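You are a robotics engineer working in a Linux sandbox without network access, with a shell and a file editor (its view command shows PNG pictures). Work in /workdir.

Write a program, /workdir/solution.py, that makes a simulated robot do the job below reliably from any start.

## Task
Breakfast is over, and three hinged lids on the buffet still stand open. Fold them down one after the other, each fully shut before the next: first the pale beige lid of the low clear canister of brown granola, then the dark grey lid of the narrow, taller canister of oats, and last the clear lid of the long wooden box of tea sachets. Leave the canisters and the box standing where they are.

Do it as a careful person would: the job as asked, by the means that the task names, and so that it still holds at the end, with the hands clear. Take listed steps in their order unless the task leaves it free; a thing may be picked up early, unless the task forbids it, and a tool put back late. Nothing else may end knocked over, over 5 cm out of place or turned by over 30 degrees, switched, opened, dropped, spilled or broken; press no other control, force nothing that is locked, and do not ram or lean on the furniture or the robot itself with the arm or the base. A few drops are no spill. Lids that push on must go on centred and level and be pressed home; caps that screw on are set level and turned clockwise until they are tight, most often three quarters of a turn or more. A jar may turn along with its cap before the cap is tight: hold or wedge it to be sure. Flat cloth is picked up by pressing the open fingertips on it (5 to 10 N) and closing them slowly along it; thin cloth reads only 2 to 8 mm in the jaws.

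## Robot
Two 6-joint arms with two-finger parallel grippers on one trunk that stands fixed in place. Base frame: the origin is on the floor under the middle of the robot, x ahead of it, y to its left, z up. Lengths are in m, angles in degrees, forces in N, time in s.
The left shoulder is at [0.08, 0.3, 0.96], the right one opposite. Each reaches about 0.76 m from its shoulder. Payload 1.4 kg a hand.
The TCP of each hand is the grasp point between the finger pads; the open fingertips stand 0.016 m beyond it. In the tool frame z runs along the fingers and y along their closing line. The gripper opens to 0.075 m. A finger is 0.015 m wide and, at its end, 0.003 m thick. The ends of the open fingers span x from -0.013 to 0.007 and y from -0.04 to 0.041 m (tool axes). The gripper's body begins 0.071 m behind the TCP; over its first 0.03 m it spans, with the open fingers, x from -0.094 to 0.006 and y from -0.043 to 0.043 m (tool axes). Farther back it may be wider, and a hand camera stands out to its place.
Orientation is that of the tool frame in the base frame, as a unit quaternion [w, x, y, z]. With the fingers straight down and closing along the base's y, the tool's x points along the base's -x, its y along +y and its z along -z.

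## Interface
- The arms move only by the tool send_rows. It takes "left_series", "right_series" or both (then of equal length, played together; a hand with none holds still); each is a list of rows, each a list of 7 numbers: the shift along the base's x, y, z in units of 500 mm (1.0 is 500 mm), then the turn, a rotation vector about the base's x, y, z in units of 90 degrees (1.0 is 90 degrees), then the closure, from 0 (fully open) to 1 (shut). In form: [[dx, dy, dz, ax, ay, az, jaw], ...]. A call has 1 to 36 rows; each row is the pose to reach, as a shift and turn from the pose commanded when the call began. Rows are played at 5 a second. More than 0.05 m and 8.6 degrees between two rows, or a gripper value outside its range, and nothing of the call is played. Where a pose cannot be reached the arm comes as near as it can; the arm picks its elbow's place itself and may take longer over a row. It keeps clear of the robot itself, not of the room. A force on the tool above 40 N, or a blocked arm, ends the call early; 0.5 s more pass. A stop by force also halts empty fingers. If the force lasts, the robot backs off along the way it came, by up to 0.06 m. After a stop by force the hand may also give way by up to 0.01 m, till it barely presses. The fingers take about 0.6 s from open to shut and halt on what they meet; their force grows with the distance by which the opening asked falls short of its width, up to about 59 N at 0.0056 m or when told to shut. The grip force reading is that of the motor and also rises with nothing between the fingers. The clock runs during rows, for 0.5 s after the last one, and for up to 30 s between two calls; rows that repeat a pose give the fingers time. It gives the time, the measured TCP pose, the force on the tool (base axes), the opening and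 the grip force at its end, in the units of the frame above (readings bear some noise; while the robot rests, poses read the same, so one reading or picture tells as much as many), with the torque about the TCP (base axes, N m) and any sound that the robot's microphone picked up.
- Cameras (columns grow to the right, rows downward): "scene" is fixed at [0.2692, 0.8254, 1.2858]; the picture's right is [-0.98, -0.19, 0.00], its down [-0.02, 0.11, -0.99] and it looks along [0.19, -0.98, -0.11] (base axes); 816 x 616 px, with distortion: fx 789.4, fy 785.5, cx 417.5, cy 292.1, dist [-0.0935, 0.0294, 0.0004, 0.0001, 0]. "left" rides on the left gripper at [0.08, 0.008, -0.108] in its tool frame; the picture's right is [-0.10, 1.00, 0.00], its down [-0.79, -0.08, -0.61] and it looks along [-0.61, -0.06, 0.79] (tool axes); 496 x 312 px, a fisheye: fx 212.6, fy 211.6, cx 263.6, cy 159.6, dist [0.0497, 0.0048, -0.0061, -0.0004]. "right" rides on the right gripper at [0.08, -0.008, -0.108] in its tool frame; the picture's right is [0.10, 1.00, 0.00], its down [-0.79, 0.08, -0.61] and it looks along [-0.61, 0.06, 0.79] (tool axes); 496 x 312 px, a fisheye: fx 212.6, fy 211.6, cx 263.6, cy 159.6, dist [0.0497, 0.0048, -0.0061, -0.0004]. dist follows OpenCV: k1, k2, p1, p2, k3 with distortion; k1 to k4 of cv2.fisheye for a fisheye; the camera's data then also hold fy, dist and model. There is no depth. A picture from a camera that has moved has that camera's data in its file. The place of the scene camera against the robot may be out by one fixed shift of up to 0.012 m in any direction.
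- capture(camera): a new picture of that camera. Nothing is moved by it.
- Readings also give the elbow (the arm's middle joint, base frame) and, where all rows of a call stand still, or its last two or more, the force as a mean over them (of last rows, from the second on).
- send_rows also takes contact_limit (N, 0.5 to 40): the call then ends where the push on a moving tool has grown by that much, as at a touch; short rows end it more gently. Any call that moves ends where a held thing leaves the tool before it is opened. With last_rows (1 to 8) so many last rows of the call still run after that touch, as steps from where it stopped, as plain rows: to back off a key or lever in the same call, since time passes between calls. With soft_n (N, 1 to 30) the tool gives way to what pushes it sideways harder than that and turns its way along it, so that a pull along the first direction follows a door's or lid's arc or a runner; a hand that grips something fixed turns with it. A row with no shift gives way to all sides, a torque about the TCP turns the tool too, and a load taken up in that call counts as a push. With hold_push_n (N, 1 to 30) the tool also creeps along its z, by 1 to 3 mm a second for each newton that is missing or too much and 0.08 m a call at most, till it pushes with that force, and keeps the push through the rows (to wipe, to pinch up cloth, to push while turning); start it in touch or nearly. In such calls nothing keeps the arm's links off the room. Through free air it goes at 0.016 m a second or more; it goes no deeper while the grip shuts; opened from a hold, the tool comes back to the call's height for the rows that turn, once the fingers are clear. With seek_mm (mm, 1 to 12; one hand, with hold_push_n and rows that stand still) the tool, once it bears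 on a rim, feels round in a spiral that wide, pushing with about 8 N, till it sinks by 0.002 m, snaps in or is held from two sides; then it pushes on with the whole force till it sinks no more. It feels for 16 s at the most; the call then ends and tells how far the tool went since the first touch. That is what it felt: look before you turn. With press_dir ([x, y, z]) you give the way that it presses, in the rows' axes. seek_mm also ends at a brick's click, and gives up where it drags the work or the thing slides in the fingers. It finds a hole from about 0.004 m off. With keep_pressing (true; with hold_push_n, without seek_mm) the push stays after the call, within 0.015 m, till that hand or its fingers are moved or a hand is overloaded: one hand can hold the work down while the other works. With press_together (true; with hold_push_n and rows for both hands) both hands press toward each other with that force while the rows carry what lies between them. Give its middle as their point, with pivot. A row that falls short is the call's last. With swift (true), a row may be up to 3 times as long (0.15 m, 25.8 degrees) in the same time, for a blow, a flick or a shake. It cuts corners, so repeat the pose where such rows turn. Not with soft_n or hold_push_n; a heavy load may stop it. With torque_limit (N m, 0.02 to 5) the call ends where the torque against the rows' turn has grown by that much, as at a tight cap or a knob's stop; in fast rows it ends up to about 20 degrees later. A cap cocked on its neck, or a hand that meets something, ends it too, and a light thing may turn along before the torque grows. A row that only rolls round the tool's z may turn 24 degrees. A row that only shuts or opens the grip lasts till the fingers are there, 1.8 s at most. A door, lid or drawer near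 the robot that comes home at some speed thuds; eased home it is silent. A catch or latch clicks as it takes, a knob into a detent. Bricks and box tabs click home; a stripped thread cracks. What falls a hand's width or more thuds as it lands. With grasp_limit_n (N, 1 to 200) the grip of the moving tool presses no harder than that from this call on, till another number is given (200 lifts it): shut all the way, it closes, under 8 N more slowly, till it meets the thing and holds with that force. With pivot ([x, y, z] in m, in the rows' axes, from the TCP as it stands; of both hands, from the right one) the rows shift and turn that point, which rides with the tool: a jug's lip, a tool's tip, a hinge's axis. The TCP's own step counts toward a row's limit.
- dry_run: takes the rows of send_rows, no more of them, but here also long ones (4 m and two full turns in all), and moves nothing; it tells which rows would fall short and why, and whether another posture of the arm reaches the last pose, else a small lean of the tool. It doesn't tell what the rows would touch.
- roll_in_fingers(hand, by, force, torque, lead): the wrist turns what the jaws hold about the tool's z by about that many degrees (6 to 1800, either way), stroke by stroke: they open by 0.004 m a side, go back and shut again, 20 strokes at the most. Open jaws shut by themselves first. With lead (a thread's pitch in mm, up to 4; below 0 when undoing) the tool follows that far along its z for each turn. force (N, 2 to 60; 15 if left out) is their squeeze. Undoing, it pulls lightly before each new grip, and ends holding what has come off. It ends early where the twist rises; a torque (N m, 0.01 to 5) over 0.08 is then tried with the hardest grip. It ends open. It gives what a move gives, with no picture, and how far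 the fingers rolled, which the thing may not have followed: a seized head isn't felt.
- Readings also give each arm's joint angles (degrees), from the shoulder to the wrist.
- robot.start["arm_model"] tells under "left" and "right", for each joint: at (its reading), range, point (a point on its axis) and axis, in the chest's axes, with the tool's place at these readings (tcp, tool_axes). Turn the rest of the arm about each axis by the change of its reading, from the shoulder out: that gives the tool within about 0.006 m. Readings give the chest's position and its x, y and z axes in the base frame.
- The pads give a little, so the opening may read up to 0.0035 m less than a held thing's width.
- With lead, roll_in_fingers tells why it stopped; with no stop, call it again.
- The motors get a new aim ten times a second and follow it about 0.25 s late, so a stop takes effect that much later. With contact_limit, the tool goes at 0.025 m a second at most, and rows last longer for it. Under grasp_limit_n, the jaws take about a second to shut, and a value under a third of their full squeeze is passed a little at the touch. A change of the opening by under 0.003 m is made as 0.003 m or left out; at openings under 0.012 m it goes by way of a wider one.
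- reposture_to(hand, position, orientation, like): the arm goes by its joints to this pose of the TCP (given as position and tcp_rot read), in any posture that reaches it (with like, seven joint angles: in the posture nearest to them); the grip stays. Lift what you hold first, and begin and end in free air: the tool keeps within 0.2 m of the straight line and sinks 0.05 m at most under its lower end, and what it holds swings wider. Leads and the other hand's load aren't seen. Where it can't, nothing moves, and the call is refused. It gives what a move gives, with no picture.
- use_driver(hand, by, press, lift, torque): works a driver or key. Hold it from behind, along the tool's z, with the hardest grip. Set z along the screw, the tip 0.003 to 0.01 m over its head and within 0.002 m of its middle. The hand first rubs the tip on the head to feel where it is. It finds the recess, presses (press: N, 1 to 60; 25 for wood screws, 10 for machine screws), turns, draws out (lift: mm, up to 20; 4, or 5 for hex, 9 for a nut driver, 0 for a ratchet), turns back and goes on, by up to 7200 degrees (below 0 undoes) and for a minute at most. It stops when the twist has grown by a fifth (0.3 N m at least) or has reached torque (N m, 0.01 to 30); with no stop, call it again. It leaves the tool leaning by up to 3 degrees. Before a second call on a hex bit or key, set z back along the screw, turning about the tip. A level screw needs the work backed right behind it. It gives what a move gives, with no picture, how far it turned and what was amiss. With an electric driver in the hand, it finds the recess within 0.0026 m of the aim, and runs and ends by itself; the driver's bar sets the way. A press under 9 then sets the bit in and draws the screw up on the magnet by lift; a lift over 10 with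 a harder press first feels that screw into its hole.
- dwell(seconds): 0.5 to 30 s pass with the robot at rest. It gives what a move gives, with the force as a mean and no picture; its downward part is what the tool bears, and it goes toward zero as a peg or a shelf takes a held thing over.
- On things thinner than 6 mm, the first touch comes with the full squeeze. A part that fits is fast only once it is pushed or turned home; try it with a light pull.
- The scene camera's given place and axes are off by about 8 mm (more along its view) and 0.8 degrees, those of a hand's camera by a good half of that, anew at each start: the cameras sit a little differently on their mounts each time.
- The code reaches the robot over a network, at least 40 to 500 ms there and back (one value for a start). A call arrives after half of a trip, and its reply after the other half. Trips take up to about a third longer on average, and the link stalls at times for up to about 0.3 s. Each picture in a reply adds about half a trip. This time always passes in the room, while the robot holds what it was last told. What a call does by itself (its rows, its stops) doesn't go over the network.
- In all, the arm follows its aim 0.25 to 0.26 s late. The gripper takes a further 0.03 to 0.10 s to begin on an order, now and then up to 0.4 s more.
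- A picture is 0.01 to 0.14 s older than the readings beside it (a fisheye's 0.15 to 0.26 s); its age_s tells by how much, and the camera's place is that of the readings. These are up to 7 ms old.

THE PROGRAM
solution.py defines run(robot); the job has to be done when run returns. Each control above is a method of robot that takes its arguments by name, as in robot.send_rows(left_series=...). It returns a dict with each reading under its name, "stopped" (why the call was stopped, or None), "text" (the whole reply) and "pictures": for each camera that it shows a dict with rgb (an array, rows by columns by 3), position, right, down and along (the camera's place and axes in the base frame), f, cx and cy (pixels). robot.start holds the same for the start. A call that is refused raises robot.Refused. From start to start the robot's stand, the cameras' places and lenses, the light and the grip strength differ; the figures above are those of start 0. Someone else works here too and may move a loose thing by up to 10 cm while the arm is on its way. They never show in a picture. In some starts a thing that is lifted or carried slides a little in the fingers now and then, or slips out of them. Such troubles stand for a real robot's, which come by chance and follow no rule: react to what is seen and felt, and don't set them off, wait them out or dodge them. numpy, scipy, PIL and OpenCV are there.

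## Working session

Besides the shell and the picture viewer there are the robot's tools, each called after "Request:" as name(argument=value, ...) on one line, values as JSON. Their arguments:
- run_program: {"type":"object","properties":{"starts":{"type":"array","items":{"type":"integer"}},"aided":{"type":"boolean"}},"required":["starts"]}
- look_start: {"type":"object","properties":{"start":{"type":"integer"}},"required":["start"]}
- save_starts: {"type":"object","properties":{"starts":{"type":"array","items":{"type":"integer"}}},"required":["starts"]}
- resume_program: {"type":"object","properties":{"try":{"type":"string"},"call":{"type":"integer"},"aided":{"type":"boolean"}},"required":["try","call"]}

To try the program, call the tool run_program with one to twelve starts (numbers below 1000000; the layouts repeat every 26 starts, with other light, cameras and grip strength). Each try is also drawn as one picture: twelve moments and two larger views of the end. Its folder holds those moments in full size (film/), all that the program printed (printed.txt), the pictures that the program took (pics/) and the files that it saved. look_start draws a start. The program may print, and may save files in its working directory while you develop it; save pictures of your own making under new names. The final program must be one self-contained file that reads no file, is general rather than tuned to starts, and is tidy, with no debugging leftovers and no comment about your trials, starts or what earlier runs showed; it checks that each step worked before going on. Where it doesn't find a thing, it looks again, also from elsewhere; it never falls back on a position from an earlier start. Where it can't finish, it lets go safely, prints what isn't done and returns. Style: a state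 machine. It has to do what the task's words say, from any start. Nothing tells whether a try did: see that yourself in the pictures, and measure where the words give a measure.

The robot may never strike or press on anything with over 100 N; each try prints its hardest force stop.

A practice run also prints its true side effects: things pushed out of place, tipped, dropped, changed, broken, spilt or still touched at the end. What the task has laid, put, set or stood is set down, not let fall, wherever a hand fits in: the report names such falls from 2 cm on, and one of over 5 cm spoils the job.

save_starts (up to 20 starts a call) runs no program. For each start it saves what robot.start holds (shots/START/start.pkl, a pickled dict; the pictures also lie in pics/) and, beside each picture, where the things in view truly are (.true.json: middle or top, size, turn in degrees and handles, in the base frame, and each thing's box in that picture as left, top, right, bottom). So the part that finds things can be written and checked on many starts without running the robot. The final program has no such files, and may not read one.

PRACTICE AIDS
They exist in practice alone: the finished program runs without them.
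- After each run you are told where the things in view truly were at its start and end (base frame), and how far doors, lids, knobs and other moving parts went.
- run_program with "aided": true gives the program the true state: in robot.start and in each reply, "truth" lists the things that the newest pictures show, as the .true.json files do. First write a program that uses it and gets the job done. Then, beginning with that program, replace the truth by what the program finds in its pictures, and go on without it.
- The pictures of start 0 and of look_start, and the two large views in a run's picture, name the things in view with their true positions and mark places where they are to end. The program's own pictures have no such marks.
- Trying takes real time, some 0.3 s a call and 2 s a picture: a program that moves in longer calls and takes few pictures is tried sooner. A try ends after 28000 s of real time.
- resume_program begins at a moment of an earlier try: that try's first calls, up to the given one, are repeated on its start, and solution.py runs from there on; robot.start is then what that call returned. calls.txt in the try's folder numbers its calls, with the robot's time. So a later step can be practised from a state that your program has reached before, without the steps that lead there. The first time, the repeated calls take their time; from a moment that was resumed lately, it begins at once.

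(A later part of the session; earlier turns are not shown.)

```bash
cd /workdir; cat > tab.py <<'E'
import json,pickle,numpy as np,glob
from PIL import Image
for s in range(26):
    T={}
    for c in ['scene','left','right']:
        for t in json.load(open(f'shots/{s}/pics/000_{c}.true.json'))['things']: T[t['name']]=t
    d=pickle.load(open(f'shots/{s}/start.pkl','rb'))
    p=d['pictures']['scene']
    print(s,'cam',p['position'],p['along'],p['f'],p['rgb'].shape, 'L',d['left_position'],d['pictures']['left']['f'],d['pictures']['left']['rgb'].shape,d['chest position'])
    for n in ['granola canister lid','oats canister lid','tea box lid']:
        t=T.get(n)
        if t: print('    ',n[:7],'piv',t['pivot'],'ax',t['axis'],'now',t['now'],'h',t['handles'],'c',t['centre'],t['shut_open'])
    for n in T:
        if ('canister' in n or 'tea' in n) and 'lid' not in n: t=T[n];print('    ',n,t['centre'],t['size'],t['yaw'])
    print('     ',sorted(set(T)))
for k in range(0,26,6):
    im=Image.new('RGB',(816*3*3//4,616*2*3//4))
    for i in range(6):
        if k+i<26:
            d=pickle.load(open(f'shots/{k+i}/start.pkl','rb'))
            im.paste(Image.fromarray(d['pictures']['scene']['rgb']).resize((612,462)),(i%3*612,i//3*462))
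    im.save(f'pics/m{k}.png')
E
python3 tab.py
```

```text
0 cam [0.2692 0.8254 1.2858] [ 0.188  -0.9762 -0.1082] 789.4 (616, 816, 3) L [0.3063, 0.2993, 0.8865] 212.6 (312, 496, 3) [-0.0, 0.0002, 0.9597]
     granola piv [0.535, 0.179, 0.976] ax [0.01, 1.0, 0.0] now 95.1 h [[0.554, 0.178, 1.13]] c [0.547, 0.178, 1.051] [0.0, 150.0]
     oats ca piv [0.593, 0.04, 1.102] ax [0.0, 1.0, 0.0] now 70.0 h [[0.552, 0.04, 1.231]] c [0.575, 0.04, 1.165] [0.0, 150.0]
     tea box piv [0.711, 0.174, 0.979] ax [0.02, 1.0, 0.0] now 65.0 h [[0.67, 0.175, 1.07]] c [0.692, 0.175, 1.022] [0.0, 100.0]
     granola canister [0.462, 0.18, 0.938] [0.105, 0.14, 0.075] -91.0
      ['cheese platter', 'cheese slice', 'cream cheese tub', 'granola canister', 'granola canister lid', 'oats canister lid', 'pineapple slice', 'serving board', 'tea box lid']
1 cam [0.3498 0.7968 1.4669] [ 0.1251 -0.9442 -0.3046] 789.4 (616, 816, 3) L [0.3056, 0.298, 0.885] 212.6 (312, 496, 3) [-0.0001, 0.0001, 0.96]
     granola piv [0.583, 0.08, 0.976] ax [0.0, 1.0, 0.0] now 95.0 h [[0.601, 0.08, 1.13]] c [0.595, 0.08, 1.051] [0.0, 150.0]
     oats ca piv [0.643, -0.06, 1.102] ax [0.0, 1.0, 0.0] now 70.0 h [[0.602, -0.06, 1.231]] c [0.625, -0.06, 1.165] [0.0, 150.0]
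     tea box piv [0.761, 0.074, 0.979] ax [0.02, 1.0, 0.0] now 65.0 h [[0.72, 0.075, 1.07]] c [0.742, 0.075, 1.022] [0.0, 100.0]
     granola canister [0.51, 0.08, 0.938] [0.105, 0.14, 0.075] -90.0
      ['granola canister', 'granola canister lid', 'napkin holder', 'napkin wad', 'oats canister lid', 'pineapple slice', 'serving board', 'tea box lid']
2 cam [-0.5033  1.715   1.9472] [ 0.4452 -0.7997 -0.4029] 789.4 (616, 816, 3) L [0.3053, 0.2982, 0.8851] 212.6 (312, 496, 3) [-0.0, -0.0001, 0.96]
     granola piv [0.533, 0.13, 0.976] ax [0.0, 1.0, 0.0] now 95.0 h [[0.551, 0.13, 1.13]] c [0.545, 0.13, 1.051] [0.0, 150.0]
     oats ca piv [0.593, -0.01, 1.102] ax [0.0, 1.0, 0.0] now 70.0 h [[0.552, -0.01, 1.231]] c [0.575, -0.01, 1.165] [0.0, 150.0]
     tea box piv [0.711, 0.124, 0.979] ax [0.02, 1.0, 0.0] now 65.0 h [[0.67, 0.125, 1.07]] c [0.692, 0.125, 1.022] [0.0, 100.0]
     granola canister [0.46, 0.13, 0.938] [0.105, 0.14, 0.075] -90.0
      ['cheese slice', 'granola canister', 'granola canister lid', 'napkin holder', 'napkin wad', 'oats canister lid', 'pineapple slice', 'serving board', 'tea box lid']
3 cam [-0.1324  1.0155  1.4846] [ 0.497  -0.8045 -0.3251] 789.4 (616, 816, 3) L [0.3064, 0.2995, 0.8854] 212.6 (312, 496, 3) [0.0001, 0.0001, 0.9599]
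     granola piv [0.533, 0.18, 0.976] ax [0.0, 1.0, 0.0] now 95.0 h [[0.551, 0.18, 1.13]] c [0.545, 0.18, 1.051] [0.0, 150.0]
     oats ca piv [0.593, 0.04, 1.102] ax [0.0, 1.0, 0.0] now 70.0 h [[0.552, 0.04, 1.231]] c [0.575, 0.04, 1.165] [0.0, 150.0]
     tea box piv [0.711, 0.174, 0.979] ax [0.02, 1.0, 0.0] now 65.0 h [[0.67, 0.175, 1.07]] c [0.692, 0.175, 1.022] [0.0, 100.0]
     granola canister [0.46, 0.18, 0.938] [0.105, 0.14, 0.075] -90.0
      ['cheese platter', 'cheese slice', 'cream cheese tub', 'granola canister', 'granola canister lid', 'oats canister lid', 'pineapple slice', 'serving board', 'tea box lid']
4 cam [0.2956 0.8149 1.391 ] [ 0.2461 -0.9473 -0.2051] 789.4 (616, 816, 3) L [0.303, 0.2995, 0.892] 212.6 (312, 496, 3) [-0.0001, -0.0001, 0.9598]
     granola piv [0.583, 0.08, 0.976] ax [0.0, 1.0, 0.0] now 95.0 h [[0.601, 0.08, 1.13]] c [0.595, 0.08, 1.051] [0.0, 150.0]
     oats ca piv [0.643, -0.06, 1.102] ax [0.0, 1.0, 0.0] now 70.0 h [[0.602, -0.06, 1.231]] c [0.625, -0.06, 1.165] [0.0, 150.0]
     tea box piv [0.761, 0.074, 0.979] ax [0.02, 1.0, 0.0] now 65.0 h [[0.72, 0.075, 1.07]] c [0.742, 0.075, 1.022] [0.0, 100.0]
     granola canister [0.51, 0.08, 0.938] [0.105, 0.14, 0.075] -90.0
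      ['granola canister', 'granola canister lid', 'napkin holder', 'napkin wad', 'oats canister lid', 'pineapple slice', 'serving board', 'tea box lid']
5 cam [-0.1929  0.9294  1.6051] [ 0.5156 -0.7448 -0.4235] 782.4 (616, 816, 3) L [0.3062, 0.2977, 0.8863] 212.6 (312, 496, 3) [-0.0002, 0.0002, 0.96]
     granola piv [0.533, 0.13, 0.976] ax [0.0, 1.0, 0.0] now 95.0 h [[0.551, 0.13, 1.13]] c [0.545, 0.13, 1.051] [0.0, 150.0]
     oats ca piv [0.593, -0.01, 1.102] ax [0.0, 1.0, 0.0] now 70.0 h [[0.552, -0.01, 1.231]] c [0.575, -0.01, 1.165] [0.0, 150.0]
     tea box piv [0.711, 0.124, 0.979] ax [0.02, 1.0, 0.0] now 65.0 h [[0.67, 0.125, 1.07]] c [0.692, 0.125, 1.022] [0.0, 100.0]
     granola canister [0.46, 0.13, 0.938] [0.105, 0.14, 0.075] -90.0
      ['cheese slice', 'granola canister', 'granola canister lid', 'napkin holder', 'napkin wad', 'oats canister lid', 'pineapple slice', 'serving board', 'tea box lid']
6 cam [0.1583 0.7707 1.4096] [ 0.363  -0.8494 -0.3831] 540.2 (616, 816, 3) L [0.3069, 0.2993, 0.8846] 212.6 (312, 496, 3) [-0.0, 0.0001, 0.9599]
     granola piv [0.533, 0.18, 0.976] ax [0.0, 1.0, 0.0] now 95.0 h [[0.551, 0.18, 1.13]] c [0.545, 0.18, 1.051] [0.0, 150.0]
     oats ca piv [0.593, 0.04, 1.102] ax [0.0, 1.0, 0.0] now 70.0 h [[0.552, 0.04, 1.231]] c [0.575, 0.04, 1.165] [0.0, 150.0]
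     tea box piv [0.711, 0.174, 0.979] ax [0.02, 1.0, 0.0] now 65.0 h [[0.67, 0.175, 1.07]] c [0.692, 0.175, 1.022] [0.0, 100.0]
     granola canister [0.46, 0.18, 0.938] [0.105, 0.14, 0.075] -90.0
      ['cheese platter', 'cheese slice', 'cream cheese tub', 'granola canister', 'granola canister lid', 'oats canister lid', 'pineapple slice', 'serving board', 'tea box lid']
7 cam [-0.1526  0.9967  1.4744] [ 0.5135 -0.7974 -0.317 ] 781.8 (616, 816, 3) L [0.3055, 0.2996, 0.8845] 212.6 (312, 496, 3) [-0.0001, 0.0, 0.9601]
     granola piv [0.583, 0.08, 0.976] ax [0.0, 1.0, 0.0] now 95.0 h [[0.601, 0.08, 1.13]] c [0.595, 0.08, 1.051] [0.0, 150.0]
     oats ca piv [0.643, -0.06, 1.102] ax [0.0, 1.0, 0.0] now 70.0 h [[0.602, -0.06, 1.231]] c [0.625, -0.06, 1.165] [0.0, 150.0]
     tea box piv [0.761, 0.074, 0.979] ax [0.02, 1.0, 0.0] now 65.0 h [[0.72, 0.075, 1.07]] c [0.742, 0.075, 1.022] [0.0, 100.0]
     granola canister [0.51, 0.08, 0.938] [0.105, 0.14, 0.075] -90.0
      ['granola canister', 'granola canister lid', 'napkin holder', 'napkin wad', 'oats canister lid', 'pineapple slice', 'serving board', 'tea box lid']
8 cam [-0.1036  1.0336  1.4669] [ 0.4594 -0.8325 -0.3096] 789.4 (616, 816, 3) L [0.3064, 0.2978, 0.8851] 212.6 (312, 496, 3) [-0.0001, -0.0, 0.9598]
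     granola piv [0.533, 0.13, 0.976] ax [0.0, 1.0, 0.0] now 95.0 h [[0.551, 0.13, 1.13]] c [0.545, 0.13, 1.051] [0.0, 150.0]
     oats ca piv [0.593, -0.01, 1.102] ax [0.0, 1.0, 0.0] now 70.0 h [[0.552, -0.01, 1.231]] c [0.575, -0.01, 1.165] [0.0, 150.0]
     tea box piv [0.711, 0.124, 0.979] ax [0.02, 1.0, 0.0] now 65.0 h [[0.67, 0.125, 1.07]] c [0.692, 0.125, 1.022] [0.0, 100.0]
     granola canister [0.46, 0.13, 0.938] [0.105, 0.14, 0.075] -90.0
      ['cheese slice', 'granola canister', 'granola canister lid', 'napkin holder', 'napkin wad', 'oats canister lid', 'pineapple slice', 'serving board', 'tea box lid']
9 cam [0.8452 0.6675 1.4548] [-0.5446 -0.7482 -0.3789] 636.3 (616, 816, 3) L [0.3059, 0.2999, 0.8849] 212.6 (312, 496, 3) [0.0001, 0.0001, 0.9602]
     granola piv [0.533, 0.18, 0.976] ax [0.0, 1.0, 0.0] now 95.0 h [[0.551, 0.18, 1.13]] c [0.545, 0.18, 1.051] [0.0, 150.0]
     oats ca piv [0.593, 0.04, 1.102] ax [0.0, 1.0, 0.0] now 70.0 h [[0.552, 0.04, 1.231]] c [0.575, 0.04, 1.165] [0.0, 150.0]
     tea box piv [0.711, 0.174, 0.979] ax [0.02, 1.0, 0.0] now 65.0 h [[0.67, 0.175, 1.07]] c [0.692, 0.175, 1.022] [0.0, 100.0]
     granola canister [0.46, 0.18, 0.938] [0.105, 0.14, 0.075] -90.0
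      ['cheese platter', 'cheese slice', 'cream cheese tub', 'granola canister', 'granola canister lid', 'oats canister lid', 'pineapple slice', 'serving board', 'tea box lid']
10 cam [0.8448 0.6934 1.4986] [-0.4503 -0.8125 -0.3703] 763.4 (616, 816, 3) L [0.3061, 0.2978, 0.8846] 212.6 (312, 496, 3) [-0.0003, -0.0, 0.96]
     granola piv [0.583, 0.08, 0.976] ax [0.0, 1.0, 0.0] now 95.0 h [[0.601, 0.08, 1.13]] c [0.595, 0.08, 1.051] [0.0, 150.0]
     oats ca piv [0.643, -0.06, 1.102] ax [0.0, 1.0, 0.0] now 70.0 h [[0.602, -0.06, 1.231]] c [0.625, -0.06, 1.165] [0.0, 150.0]
     tea box piv [0.761, 0.074, 0.979] ax [0.02, 1.0, 0.0] now 65.0 h [[0.72, 0.075, 1.07]] c [0.742, 0.075, 1.022] [0.0, 100.0]
     granola canister [0.51, 0.08, 0.938] [0.105, 0.14, 0.075] -90.0
      ['granola canister', 'granola canister lid', 'napkin holder', 'napkin wad', 'oats canister lid', 'pineapple slice', 'serving board', 'tea box lid']
11 cam [-0.006   0.7066  1.3679] [ 0.52   -0.7867 -0.3327] 551.5 (616, 816, 3) L [0.303, 0.2981, 0.8864] 212.6 (312, 496, 3) [-0.0, -0.0001, 0.9599]
     granola piv [0.533, 0.13, 0.976] ax [0.0, 1.0, 0.0] now 95.0 h [[0.551, 0.13, 1.13]] c [0.545, 0.13, 1.051] [0.0, 150.0]
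     oats ca piv [0.593, -0.01, 1.102] ax [0.0, 1.0, 0.0] now 70.0 h [[0.552, -0.01, 1.231]] c [0.575, -0.01, 1.165] [0.0, 150.0]
     tea box piv [0.711, 0.124, 0.979] ax [0.02, 1.0, 0.0] now 65.0 h [[0.67, 0.125, 1.07]] c [0.692, 0.125, 1.022] [0.0, 100.0]
     granola canister [0.46, 0.13, 0.938] [0.105, 0.14, 0.075] -90.0
      ['cheese slice', 'granola canister', 'granola canister lid', 'napkin holder', 'napkin wad', 'oats canister lid', 'pineapple slice', 'serving board', 'tea box lid']
12 cam [0.2414 0.8086 1.3463] [ 0.2884 -0.9411 -0.1762] 789.4 (616, 816, 3) L [0.3028, 0.3, 0.8902] 212.6 (312, 496, 3) [-0.0001, -0.0001, 0.9602]
     granola piv [0.533, 0.18, 0.976] ax [0.0, 1.0, 0.0] now 95.0 h [[0.551, 0.18, 1.13]] c [0.545, 0.18, 1.051] [0.0, 150.0]
     oats ca piv [0.593, 0.04, 1.102] ax [0.0, 1.0, 0.0] now 70.0 h [[0.552, 0.04, 1.231]] c [0.575, 0.04, 1.165] [0.0, 150.0]
     tea box piv [0.711, 0.174, 0.979] ax [0.02, 1.0, 0.0] now 65.0 h [[0.67, 0.175, 1.07]] c [0.692, 0.175, 1.022] [0.0, 100.0]
     granola canister [0.46, 0.18, 0.938] [0.105, 0.14, 0.075] -90.0
      ['cheese platter', 'cheese slice', 'cream cheese tub', 'granola canister', 'granola canister lid', 'napkin wad', 'oats canister lid', 'pineapple slice', 'serving board', 'tea box lid']
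13 cam [0.3938 1.1101 1.6375] [ 0.0526 -0.9326 -0.3571] 789.4 (616, 816, 3) L [0.3059, 0.2977, 0.8851] 212.6 (312, 496, 3) [0.0001, 0.0, 0.96]
     granola piv [0.583, 0.08, 0.976] ax [0.0, 1.0, 0.0] now 95.0 h [[0.601, 0.08, 1.13]] c [0.595, 0.08, 1.051] [0.0, 150.0]
     oats ca piv [0.643, -0.06, 1.102] ax [0.0, 1.0, 0.0] now 70.0 h [[0.602, -0.06, 1.231]] c [0.625, -0.06, 1.165] [0.0, 150.0]
     tea box piv [0.761, 0.074, 0.979] ax [0.02, 1.0, 0.0] now 65.0 h [[0.72, 0.075, 1.07]] c [0.742, 0.075, 1.022] [0.0, 100.0]
     granola canister [0.51, 0.08, 0.938] [0.105, 0.14, 0.075] -90.0
      ['granola canister', 'granola canister lid', 'napkin holder', 'napkin wad', 'oats canister lid', 'pineapple slice', 'serving board', 'tea box lid']
14 cam [0.7142 0.7128 1.5012] [-0.369  -0.8414 -0.3947] 720.6 (616, 816, 3) L [0.3061, 0.2981, 0.8847] 212.6 (312, 496, 3) [0.0002, -0.0, 0.9599]
     granola piv [0.533, 0.13, 0.976] ax [0.0, 1.0, 0.0] now 95.0 h [[0.551, 0.13, 1.13]] c [0.545, 0.13, 1.051] [0.0, 150.0]
     oats ca piv [0.593, -0.01, 1.102] ax [0.0, 1.0, 0.0] now 70.0 h [[0.552, -0.01, 1.231]] c [0.575, -0.01, 1.165] [0.0, 150.0]
     tea box piv [0.711, 0.124, 0.979] ax [0.02, 1.0, 0.0] now 65.0 h [[0.67, 0.125, 1.07]] c [0.692, 0.125, 1.022] [0.0, 100.0]
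     granola canister [0.46, 0.13, 0.938] [0.105, 0.14, 0.075] -90.0
      ['cheese slice', 'granola canister', 'granola canister lid', 'napkin holder', 'napkin wad', 'oats canister lid', 'pineapple slice', 'serving board', 'tea box lid']
15 cam [0.287  1.1233 1.5808] [ 0.1836 -0.9328 -0.3102] 789.4 (616, 816, 3) L [0.3069, 0.2981, 0.8848] 212.6 (312, 496, 3) [0.0001, -0.0001, 0.96]
     granola piv [0.583, 0.08, 0.976] ax [0.0, 1.0, 0.0] now 95.0 h [[0.601, 0.08, 1.13]] c [0.595, 0.08, 1.051] [0.0, 150.0]
     oats ca piv [0.643, -0.06, 1.102] ax [0.0, 1.0, 0.0] now 70.0 h [[0.602, -0.06, 1.231]] c [0.625, -0.06, 1.165] [0.0, 150.0]
     tea box piv [0.761, 0.074, 0.979] ax [0.02, 1.0, 0.0] now 65.0 h [[0.72, 0.075, 1.07]] c [0.742, 0.075, 1.022] [0.0, 100.0]
     granola canister [0.51, 0.08, 0.938] [0.105, 0.14, 0.075] -90.0
      ['granola canister', 'granola canister lid', 'napkin holder', 'napkin wad', 'oats canister lid', 'pineapple slice', 'serving board', 'tea box lid']
16 cam [0.7825 0.7278 1.3783] [-0.4554 -0.8561 -0.2443] 719.4 (616, 816, 3) L [0.3058, 0.2983, 0.8845] 212.6 (312, 496, 3) [0.0002, -0.0001, 0.96]
     granola piv [0.533, 0.13, 0.976] ax [0.0, 1.0, 0.0] now 95.0 h [[0.551, 0.13, 1.13]] c [0.545, 0.13, 1.051] [0.0, 150.0]
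     oats ca piv [0.593, -0.01, 1.102] ax [0.0, 1.0, 0.0] now 70.0 h [[0.552, -0.01, 1.231]] c [0.575, -0.01, 1.165] [0.0, 150.0]
     tea box piv [0.711, 0.124, 0.979] ax [0.02, 1.0, 0.0] now 65.0 h [[0.67, 0.125, 1.07]] c [0.692, 0.125, 1.022] [0.0, 100.0]
     granola canister [0.46, 0.13, 0.938] [0.105, 0.14, 0.075] -90.0
      ['cheese slice', 'granola canister', 'granola canister lid', 'napkin holder', 'napkin wad', 'oats canister lid', 'pineapple slice', 'serving board', 'tea box lid']
17 cam [-0.1577  0.9559  1.6075] [ 0.4831 -0.7645 -0.4268] 777.0 (616, 816, 3) L [0.3044, 0.3014, 0.8849] 212.6 (312, 496, 3) [0.0001, -0.0, 0.9599]
     granola piv [0.533, 0.13, 0.976] ax [0.0, 1.0, 0.0] now 95.0 h [[0.551, 0.13, 1.13]] c [0.545, 0.13, 1.051] [0.0, 150.0]
     oats ca piv [0.593, -0.01, 1.102] ax [0.0, 1.0, 0.0] now 70.0 h [[0.552, -0.01, 1.231]] c [0.575, -0.01, 1.165] [0.0, 150.0]
     tea box piv [0.711, 0.124, 0.979] ax [0.02, 1.0, 0.0] now 65.0 h [[0.67, 0.125, 1.07]] c [0.692, 0.125, 1.022] [0.0, 100.0]
     granola canister [0.46, 0.13, 0.938] [0.105, 0.14, 0.075] -90.0
      ['cheese slice', 'granola canister', 'granola canister lid', 'napkin holder', 'napkin wad', 'oats canister lid', 'pineapple slice', 'serving board', 'tea box lid']
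18 cam [0.8122 0.6839 1.4565] [-0.492  -0.7991 -0.3456] 705.0 (616, 816, 3) L [0.3061, 0.298, 0.8848] 212.6 (312, 496, 3) [-0.0001, 0.0001, 0.96]
     granola piv [0.533, 0.13, 0.976] ax [0.0, 1.0, 0.0] now 95.0 h [[0.551, 0.13, 1.13]] c [0.545, 0.13, 1.051] [0.0, 150.0]
     oats ca piv [0.593, -0.01, 1.102] ax [0.0, 1.0, 0.0] now 70.0 h [[0.552, -0.01, 1.231]] c [0.575, -0.01, 1.165] [0.0, 150.0]
     tea box piv [0.711, 0.124, 0.979] ax [0.02, 1.0, 0.0] now 65.0 h [[0.67, 0.125, 1.07]] c [0.692, 0.125, 1.022] [0.0, 100.0]
     granola canister [0.46, 0.13, 0.938] [0.105, 0.14, 0.075] -90.0
      ['cheese slice', 'granola canister', 'granola canister lid', 'napkin holder', 'napkin wad', 'oats canister lid', 'pineapple slice', 'serving board', 'tea box lid']
19 cam [-0.7102  2.212   2.2287] [ 0.4231 -0.8043 -0.4172] 789.4 (616, 816, 3) L [0.3051, 0.3016, 0.8848] 212.6 (312, 496, 3) [-0.0001, 0.0001, 0.9601]
     granola piv [0.533, 0.13, 0.976] ax [0.0, 1.0, 0.0] now 95.0 h [[0.551, 0.13, 1.13]] c [0.545, 0.13, 1.051] [0.0, 150.0]
     oats ca piv [0.593, -0.01, 1.102] ax [0.0, 1.0, 0.0] now 70.0 h [[0.552, -0.01, 1.231]] c [0.575, -0.01, 1.165] [0.0, 150.0]
     tea box piv [0.711, 0.124, 0.979] ax [0.02, 1.0, 0.0] now 65.0 h [[0.67, 0.125, 1.07]] c [0.692, 0.125, 1.022] [0.0, 100.0]
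     granola canister [0.46, 0.13, 0.938] [0.105, 0.14, 0.075] -90.0
      ['cheese slice', 'granola canister', 'granola canister lid', 'napkin holder', 'napkin wad', 'oats canister lid', 'pineapple slice', 'serving board', 'tea box lid']
20 cam [0.7596 0.7503 1.3375] [-0.4241 -0.8852 -0.191 ] 732.1 (616, 816, 3) L [0.3079, 0.2985, 0.8848] 212.6 (312, 496, 3) [-0.0, 0.0, 0.9598]
     granola piv [0.533, 0.13, 0.976] ax [0.0, 1.0, 0.0] now 95.0 h [[0.551, 0.13, 1.13]] c [0.545, 0.13, 1.051] [0.0, 150.0]
     oats ca piv [0.593, -0.01, 1.102] ax [0.0, 1.0, 0.0] now 70.0 h [[0.552, -0.01, 1.231]] c [0.575, -0.01, 1.165] [0.0, 150.0]
     tea box piv [0.711, 0.124, 0.979] ax [0.02, 1.0, 0.0] now 65.0 h [[0.67, 0.125, 1.07]] c [0.692, 0.125, 1.022] [0.0, 100.0]
     granola canister [0.46, 0.13, 0.938] [0.105, 0.14, 0.075] -90.0
      ['cheese slice', 'granola canister', 'granola canister lid', 'napkin holder', 'napkin wad', 'oats canister lid', 'pineapple slice', 'serving board', 'tea box lid']
21 cam [ 0.6196 -1.148   1.4224] [-0.1588  0.9743 -0.1597] 789.4 (616, 816, 3) L [0.3071, 0.3042, 0.8834] 212.6 (312, 496, 3) [-0.0, 0.0001, 0.9598]
     granola piv [0.533, 0.13, 0.976] ax [0.0, 1.0, 0.0] now 95.0 h [[0.551, 0.13, 1.13]] c [0.545, 0.13, 1.051] [0.0, 150.0]
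     oats ca piv [0.593, -0.01, 1.102] ax [0.0, 1.0, 0.0] now 70.0 h [[0.552, -0.01, 1.231]] c [0.575, -0.01, 1.165] [0.0, 150.0]
     tea box piv [0.711, 0.124, 0.979] ax [0.02, 1.0, 0.0] now 65.0 h [[0.67, 0.125, 1.07]] c [0.692, 0.125, 1.022] [0.0, 100.0]
     granola canister [0.46, 0.13, 0.938] [0.105, 0.14, 0.075] -90.0
      ['cheese slice', 'granola canister', 'granola canister lid', 'napkin holder', 'napkin wad', 'oats canister lid', 'pineapple slice', 'serving board', 'tea box lid']
22 cam [0.2864 1.1635 1.3917] [ 0.1579 -0.9744 -0.1599] 789.4 (616, 816, 3) L [0.3061, 0.2959, 0.885] 212.6 (312, 496, 3) [-0.0001, 0.0001, 0.9601]
     granola piv [0.533, 0.13, 0.976] ax [0.0, 1.0, 0.0] now 95.0 h [[0.551, 0.13, 1.13]] c [0.545, 0.13, 1.051] [0.0, 150.0]
     oats ca piv [0.593, -0.01, 1.102] ax [0.0, 1.0, 0.0] now 70.0 h [[0.552, -0.01, 1.231]] c [0.575, -0.01, 1.165] [0.0, 150.0]
     tea box piv [0.711, 0.124, 0.979] ax [0.02, 1.0, 0.0] now 65.0 h [[0.67, 0.125, 1.07]] c [0.692, 0.125, 1.022] [0.0, 100.0]
     granola canister [0.46, 0.13, 0.938] [0.105, 0.14, 0.075] -90.0
      ['cheese slice', 'granola canister', 'granola canister lid', 'napkin holder', 'napkin wad', 'oats canister lid', 'pineapple slice', 'serving board', 'tea box lid']
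23 cam [-0.4076  1.756   1.9609] [ 0.3986 -0.8203 -0.4102] 789.4 (616, 816, 3) L [0.3056, 0.2979, 0.8848] 212.6 (312, 496, 3) [0.0002, -0.0002, 0.9598]
     granola piv [0.533, 0.13, 0.976] ax [0.0, 1.0, 0.0] now 95.0 h [[0.551, 0.13, 1.13]] c [0.545, 0.13, 1.051] [0.0, 150.0]
     oats ca piv [0.593, -0.01, 1.102] ax [0.0, 1.0, 0.0] now 70.0 h [[0.552, -0.01, 1.231]] c [0.575, -0.01, 1.165] [0.0, 150.0]
     tea box piv [0.711, 0.124, 0.979] ax [0.02, 1.0, 0.0] now 65.0 h [[0.67, 0.125, 1.07]] c [0.692, 0.125, 1.022] [0.0, 100.0]
     granola canister [0.46, 0.13, 0.938] [0.105, 0.14, 0.075] -90.0
      ['cheese slice', 'granola canister', 'granola canister lid', 'napkin holder', 'napkin wad', 'oats canister lid', 'pineapple slice', 'serving board', 'tea box lid']
24 cam [8.0000e-04 6.7770e-01 1.4551e+00] [ 0.4876 -0.7597 -0.4304] 545.2 (616, 816, 3) L [0.3062, 0.2978, 0.8842] 212.6 (312, 496, 3) [0.0001, -0.0, 0.9601]
     granola piv [0.533, 0.13, 0.976] ax [0.0, 1.0, 0.0] now 95.0 h [[0.551, 0.13, 1.13]] c [0.545, 0.13, 1.051] [0.0, 150.0]
     oats ca piv [0.593, -0.01, 1.102] ax [0.0, 1.0, 0.0] now 70.0 h [[0.552, -0.01, 1.231]] c [0.575, -0.01, 1.165] [0.0, 150.0]
     tea box piv [0.711, 0.124, 0.979] ax [0.02, 1.0, 0.0] now 65.0 h [[0.67, 0.125, 1.07]] c [0.692, 0.125, 1.022] [0.0, 100.0]
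     granola canister [0.46, 0.13, 0.938] [0.105, 0.14, 0.075] -90.0
      ['cheese slice', 'granola canister', 'granola canister lid', 'napkin holder', 'napkin wad', 'oats canister lid', 'pineapple slice', 'serving board', 'tea box lid']
25 cam [0.8128 0.6706 1.4831] [-0.4839 -0.7689 -0.4178] 624.0 (616, 816, 3) L [0.3086, 0.2981, 0.8846] 212.6 (312, 496, 3) [0.0001, -0.0, 0.96]
     granola piv [0.533, 0.13, 0.976] ax [0.0, 1.0, 0.0] now 95.0 h [[0.551, 0.13, 1.13]] c [0.545, 0.13, 1.051] [0.0, 150.0]
     oats ca piv [0.593, -0.01, 1.102] ax [0.0, 1.0, 0.0] now 70.0 h [[0.552, -0.01, 1.231]] c [0.575, -0.01, 1.165] [0.0, 150.0]
     tea box piv [0.711, 0.124, 0.979] ax [0.02, 1.0, 0.0] now 65.0 h [[0.67, 0.125, 1.07]] c [0.692, 0.125, 1.022] [0.0, 100.0]
     granola canister [0.46, 0.13, 0.938] [0.105, 0.14, 0.075] -90.0
      ['cheese slice', 'granola canister', 'granola canister lid', 'napkin holder', 'napkin wad', 'oats canister lid', 'pineapple slice', 'serving board', 'tea box lid']
```

View /workdir/pics/m0.png

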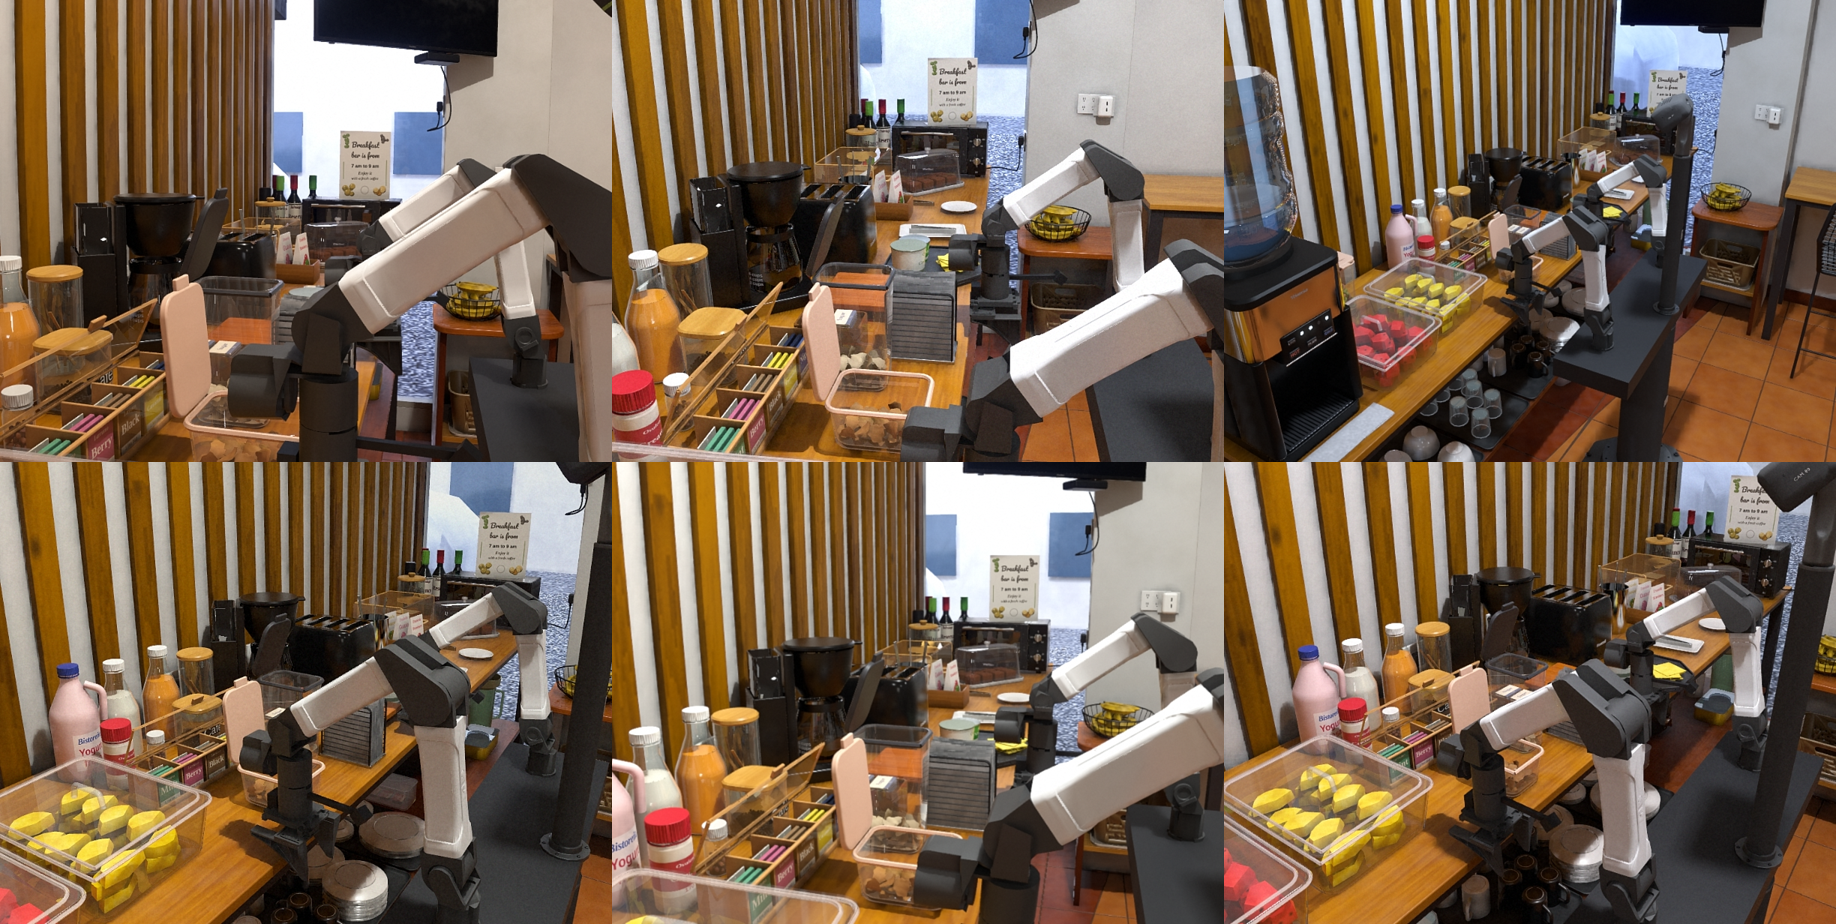

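View /workdir/pics/m6.png

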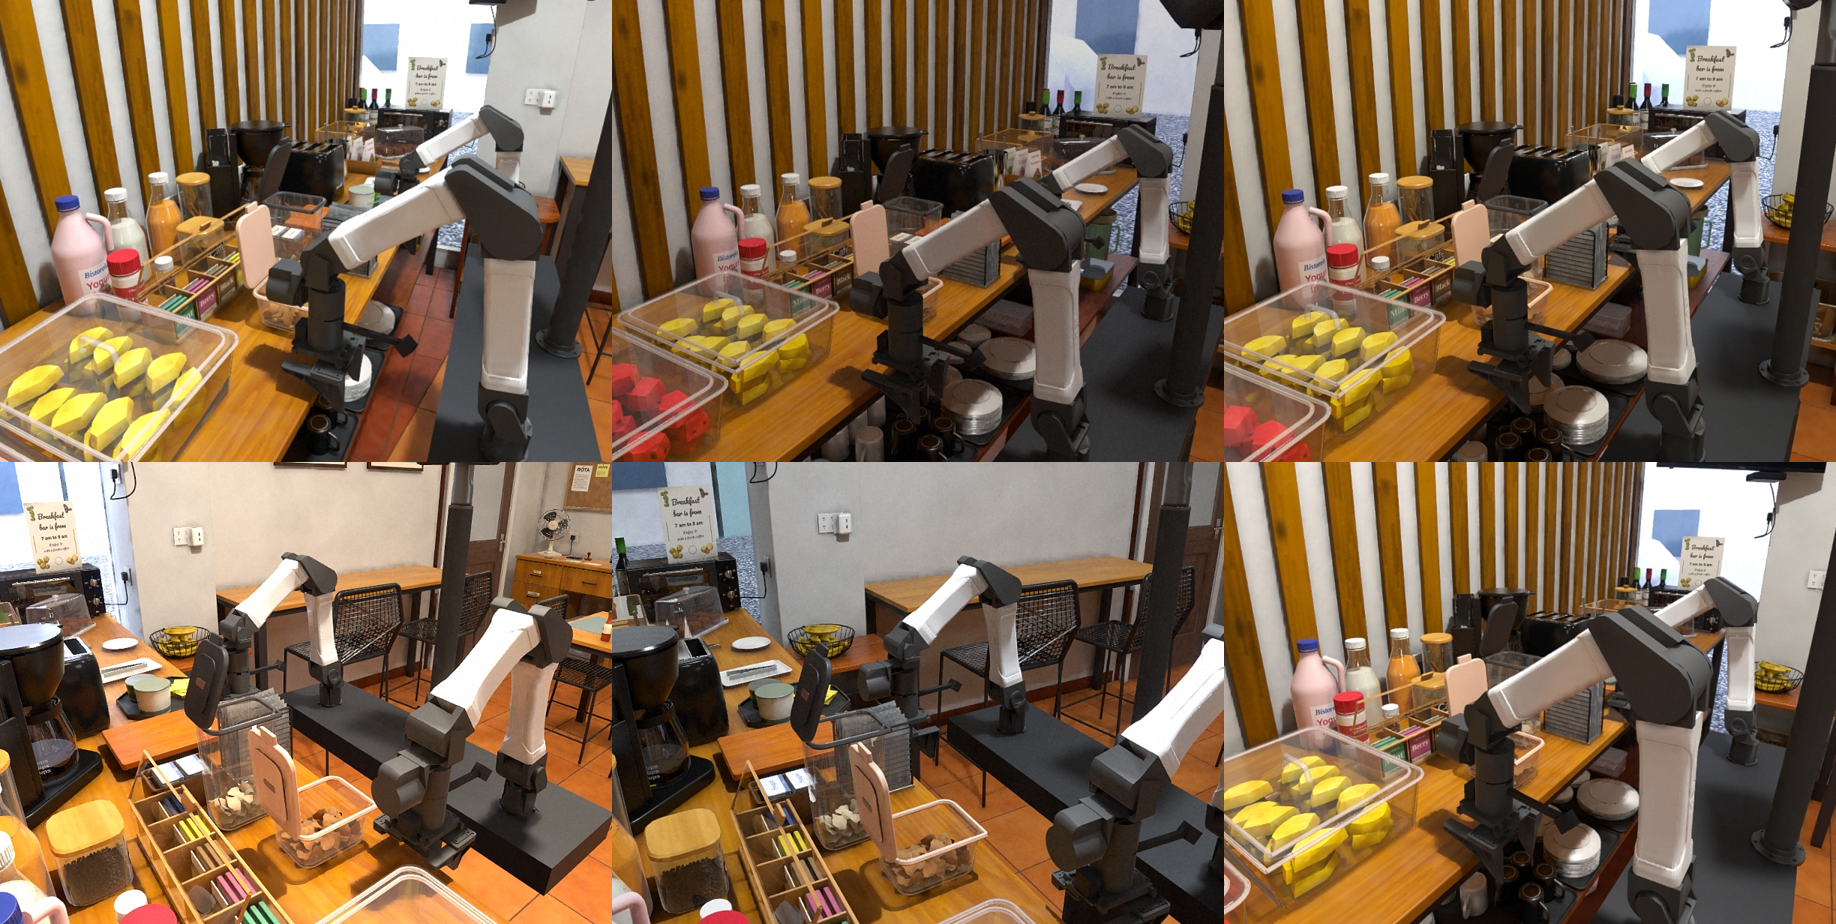

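View /workdir/pics/m18.png

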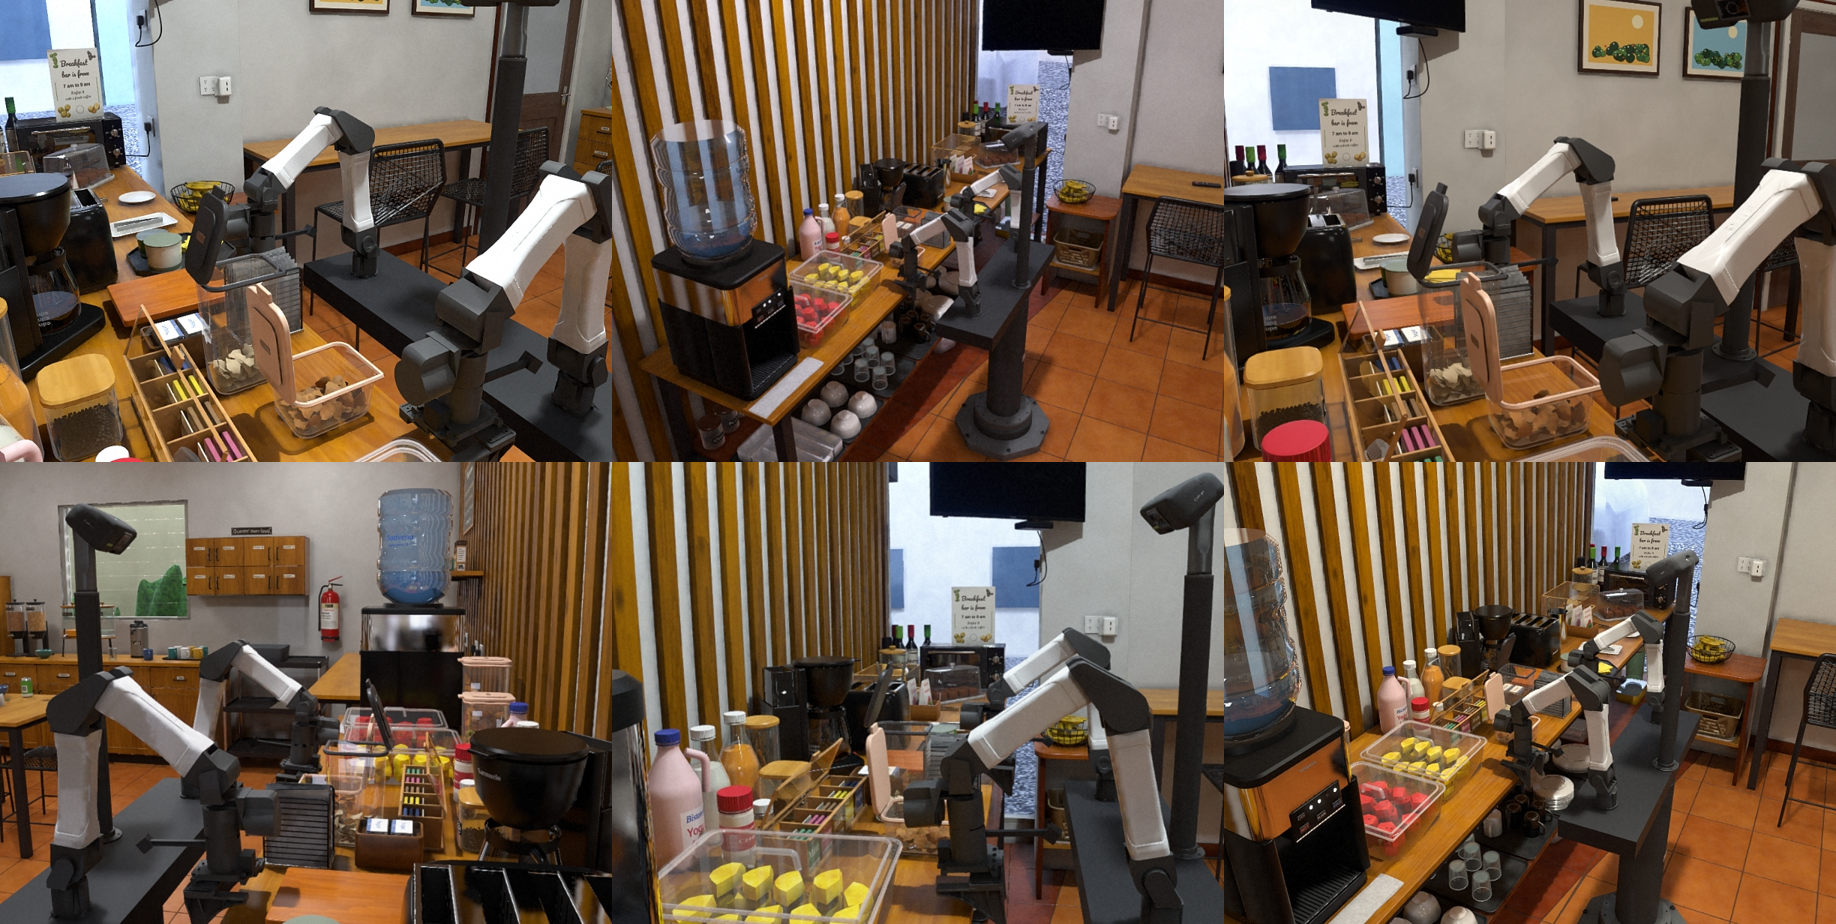

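```bash
cd /workdir; pip list 2>/dev/null | head -40; cat > kin.py <<'E'
import numpy as np, pickle
from scipy.spatial.transform import Rotation as Rot
from scipy.optimize import least_squares
class Arm:
    def __init__(s, start, side):
        m=start['arm_model'][side]
        s.at=np.array(m['at']); s.rng=np.array(m['range']); s.pt=np.array(m['point'])+np.array(start['chest position']); s.ax=np.array(m['axis'])
        s.tcp=np.array(m['tcp'])+np.array(start['chest position']); s.R=Rot.from_matrix(np.array(m['tool_axes']).T).as_matrix()
        s.idx=[i for i in range(7) if np.linalg.norm(s.ax[i])>0.5]
    def fk(s,q,pts=False):
        R=np.eye(3);t=np.zeros(3);P=[]
        for i in s.idx:
            P.append(R@s.pt[i]+t)
            r=Rot.from_rotvec(s.ax[i]/np.linalg.norm(s.ax[i])*np.radians(q[i]-s.at[i])).as_matrix()
            t=t+R@(s.pt[i]-r@s.pt[i]); R=R@r
        if pts: return R@s.tcp+t,R@s.R,P
        return R@s.tcp+t,R@s.R
    def ik(s,p,R,q0=None):
        q0=s.at.copy() if q0 is None else np.array(q0,float)
        def full(x):
            q=q0.copy();q[s.idx]=x;return q
        def res(x):
            a,b=s.fk(full(x))
            return np.r_[(a-p)*1000,np.degrees(Rot.from_matrix(b@R.T).as_rotvec())*3]
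        lo,hi=s.rng[s.idx].T
        r=least_squares(res,np.clip(q0[s.idx],lo+.1,hi-.1),bounds=(lo,hi))
        return full(r.x),np.linalg.norm(r.fun)
DOWN=np.array([[-1.,0,0],[0,1,0],[0,0,-1]])
def tool(yaw=0,tilt=0,roll=0):
    return Rot.from_euler('z',yaw,degrees=True).as_matrix()@Rot.from_euler('y',-tilt,degrees=True).as_matrix()@DOWN@Rot.from_euler('z',roll,degrees=True).as_matrix()
if __name__=='__main__':
    st=pickle.load(open('shots/0/start.pkl','rb'))
    A=Arm(st,'left')
    np.set_printoptions(precision=1,suppress=True)
    for p,y,t,r in [((.30,.25,1.1),0,0,0),((.30,.25,1.15),0,0,0),((.30,.25,1.2),0,10,0),((.30,.25,1.25),0,20,0),((.35,.2,1.3),-20,30,0),((.35,.2,1.35),-20,40,0),((.45,.2,1.3),-20,30,0),((.5,.2,1.25),-20,30,0),((.3,.1,1.25),-20,25,0),
        ((.68,.2,.98),-10,50,0),((.68,.2,.98),-10,45,90),((.68,.2,.98),-10,45,-90),((.74,.2,1.06),-10,60,0),((.74,.2,1.06),-10,55,90),((.74,.2,1.06),-10,55,-90),((.62,.08,1.12),-20,45,0),((.62,.08,1.12),-20,45,90),((.63,-.06,1.22),-30,65,0),((.45,.08,.99),-20,0,0)]:
        q,e=A.ik(np.array(p),tool(y,t,r)); print(p,y,t,r,q,round(e,1))
E
python3 kin.py
```

```text
(0.3, 0.25, 1.1) 0 0 0 [ 9.8 -2.   0.  83.3 88.  89.6  9.9] 40.2
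(0.3, 0.25, 1.15) 0 0 0 [ 9.7 -5.4  0.  78.5 88.  89.4 10. ] 69.6
(0.3, 0.25, 1.2) 0 10 0 [10.7 -8.7  0.  70.4 88.  91.3 10.2] 73.4
(0.3, 0.25, 1.25) 0 20 0 [11.9 -9.9  0.  61.  88.  93.6 10.1] 75.5
(0.35, 0.2, 1.3) -20 30 0 [18.9  2.3  0.  39.  88.  89.4 -0.8] 73.4
(0.35, 0.2, 1.35) -20 40 0 [18.7  4.3  0.  26.8 88.  89.1 -0.7] 75.3
(0.45, 0.2, 1.3) -20 30 0 [13.6 20.5  0.  18.9 88.  86.6 -4.5] 84.1
(0.5, 0.2, 1.25) -20 30 0 [11.9 30.2  0.  13.8 87.7 85.8 -6. ] 69.8
(0.3, 0.1, 1.25) -20 25 0 [41.5  2.7  0.  47.9 88.  98.8 17.4] 62.6
(0.68, 0.2, 0.98) -10 50 0 [ 9.  50.3  0.  44.3 35.3 89.3 -0.6] 0.0
(0.68, 0.2, 0.98) -10 45 90 [ 13.9  45.2   0.   57.7  32.2  92.8 -87.2] 0.0
(0.68, 0.2, 0.98) -10 45 -90 [ 4.1 45.6  0.  56.8 32.7 85.8 85.8] 0.0
(0.74, 0.2, 1.06) -10 60 0 [ 8.  62.6  0.  13.8 38.8 88.4 -0.9] 18.4
(0.74, 0.2, 1.06) -10 55 90 [ 12.5  63.6   0.   13.8  45.9  91.8 -89. ] 7.1
(0.74, 0.2, 1.06) -10 55 -90 [ 3.5 63.8  0.  13.8 45.4 85.  86.9] 8.9
(0.62, 0.08, 1.12) -20 45 0 [21.7 50.8  0.  13.8 61.8 91.2  1.1] 31.9
(0.62, 0.08, 1.12) -20 45 90 [ 27.   51.6   0.   13.8  67.5  94.8 -85.7] 8.5
(0.63, -0.06, 1.22) -30 65 0 [32.8 50.7  0.  13.8 36.3 92.3  0.7] 54.9
(0.45, 0.08, 0.99) -20 0 0 [28.6 46.5  0.  38.1 88.  89.9  8.7] 26.3
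```

```bash
cd /workdir; cat > t1.py <<'E'
from kin import *
st=pickle.load(open('shots/0/start.pkl','rb'))
A=Arm(st,'left')
print('min tilt for roll 0 / roll 90')
xs=np.arange(.2,.76,.05)
print('     ',' '.join(f'{x:7.2f}' for x in xs))
for z in np.arange(1.45,.95,-.05):
    row=[]
    for x in xs:
        o=[]
        for r in (0,90):
            for t in range(0,100,5):
                q,e=A.ik(np.array([x,.3,z]),tool(0,t,r))
                if e<1 and q[4]<86 and q[3]>22: break
            o.append(t)
        row.append(f'{o[0]:3d}/{o[1]:3d}')
    print(f'{z:.2f}',' '.join(row))
E
time python3 t1.py; python3 -c "
from PIL import Image
import pickle
d=pickle.load(open('/workdir/shots/9/start.pkl','rb'))
im=Image.new('RGB',(992+816,624))
im.paste(Image.fromarray(d['pictures']['left']['rgb']).resize((992,624),Image.BICUBIC),(0,0))
im.paste(Image.fromarray(d['pictures']['scene']['rgb']),(992,0))
im.save('/workdir/pics/a.png')"
```

```text
min tilt for roll 0 / roll 90
         0.20    0.25    0.30    0.35    0.40    0.45    0.50    0.55    0.60    0.65    0.70    0.75
1.45  95/ 95  95/ 90  95/ 85  95/ 85  95/ 90  95/ 90  95/ 95  95/ 95  95/ 95  95/ 95  95/ 95  95/ 95
1.40  90/ 95  85/ 80  85/ 75  85/ 75  85/ 75  90/ 80  95/ 85  95/ 90  95/ 95  95/ 95  95/ 95  95/ 95
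1.35  80/ 95  75/ 75  75/ 65  75/ 65  75/ 65  80/ 70  80/ 70  85/ 75  95/ 85  95/ 90  95/ 95  95/ 95
1.30  70/ 95  65/ 65  65/ 60  60/ 55  65/ 55  65/ 55  70/ 60  75/ 65  85/ 75  90/ 80  95/ 90  95/ 95
1.25  60/ 95  55/ 55  55/ 50  50/ 45  50/ 45  55/ 45  60/ 50  65/ 55  75/ 65  80/ 70  90/ 80  95/ 95
1.20  55/ 95  45/ 45  45/ 40  40/ 40  40/ 35  45/ 40  50/ 40  55/ 45  65/ 55  70/ 60  80/ 70  95/ 85
1.15  45/ 95  35/ 35  35/ 30  30/ 30  30/ 30  35/ 30  40/ 30  45/ 35  55/ 45  65/ 55  75/ 65  85/ 75
1.10  30/ 95  25/ 25  20/ 20  20/ 20  20/ 20  25/ 20  30/ 25  40/ 30  45/ 35  55/ 45  65/ 55  75/ 65
1.05  15/ 20  10/ 15  10/ 10  10/ 10  10/ 10  15/ 10  20/ 15  30/ 20  40/ 30  50/ 40  60/ 50  70/ 60
1.00   0/  5   0/  0   0/  0   0/  0   5/  0  10/  5  15/ 10  20/ 15  30/ 20  45/ 35  55/ 45  65/ 55
real	0m51.794s
user	0m51.939s
sys	0m0.040s
```

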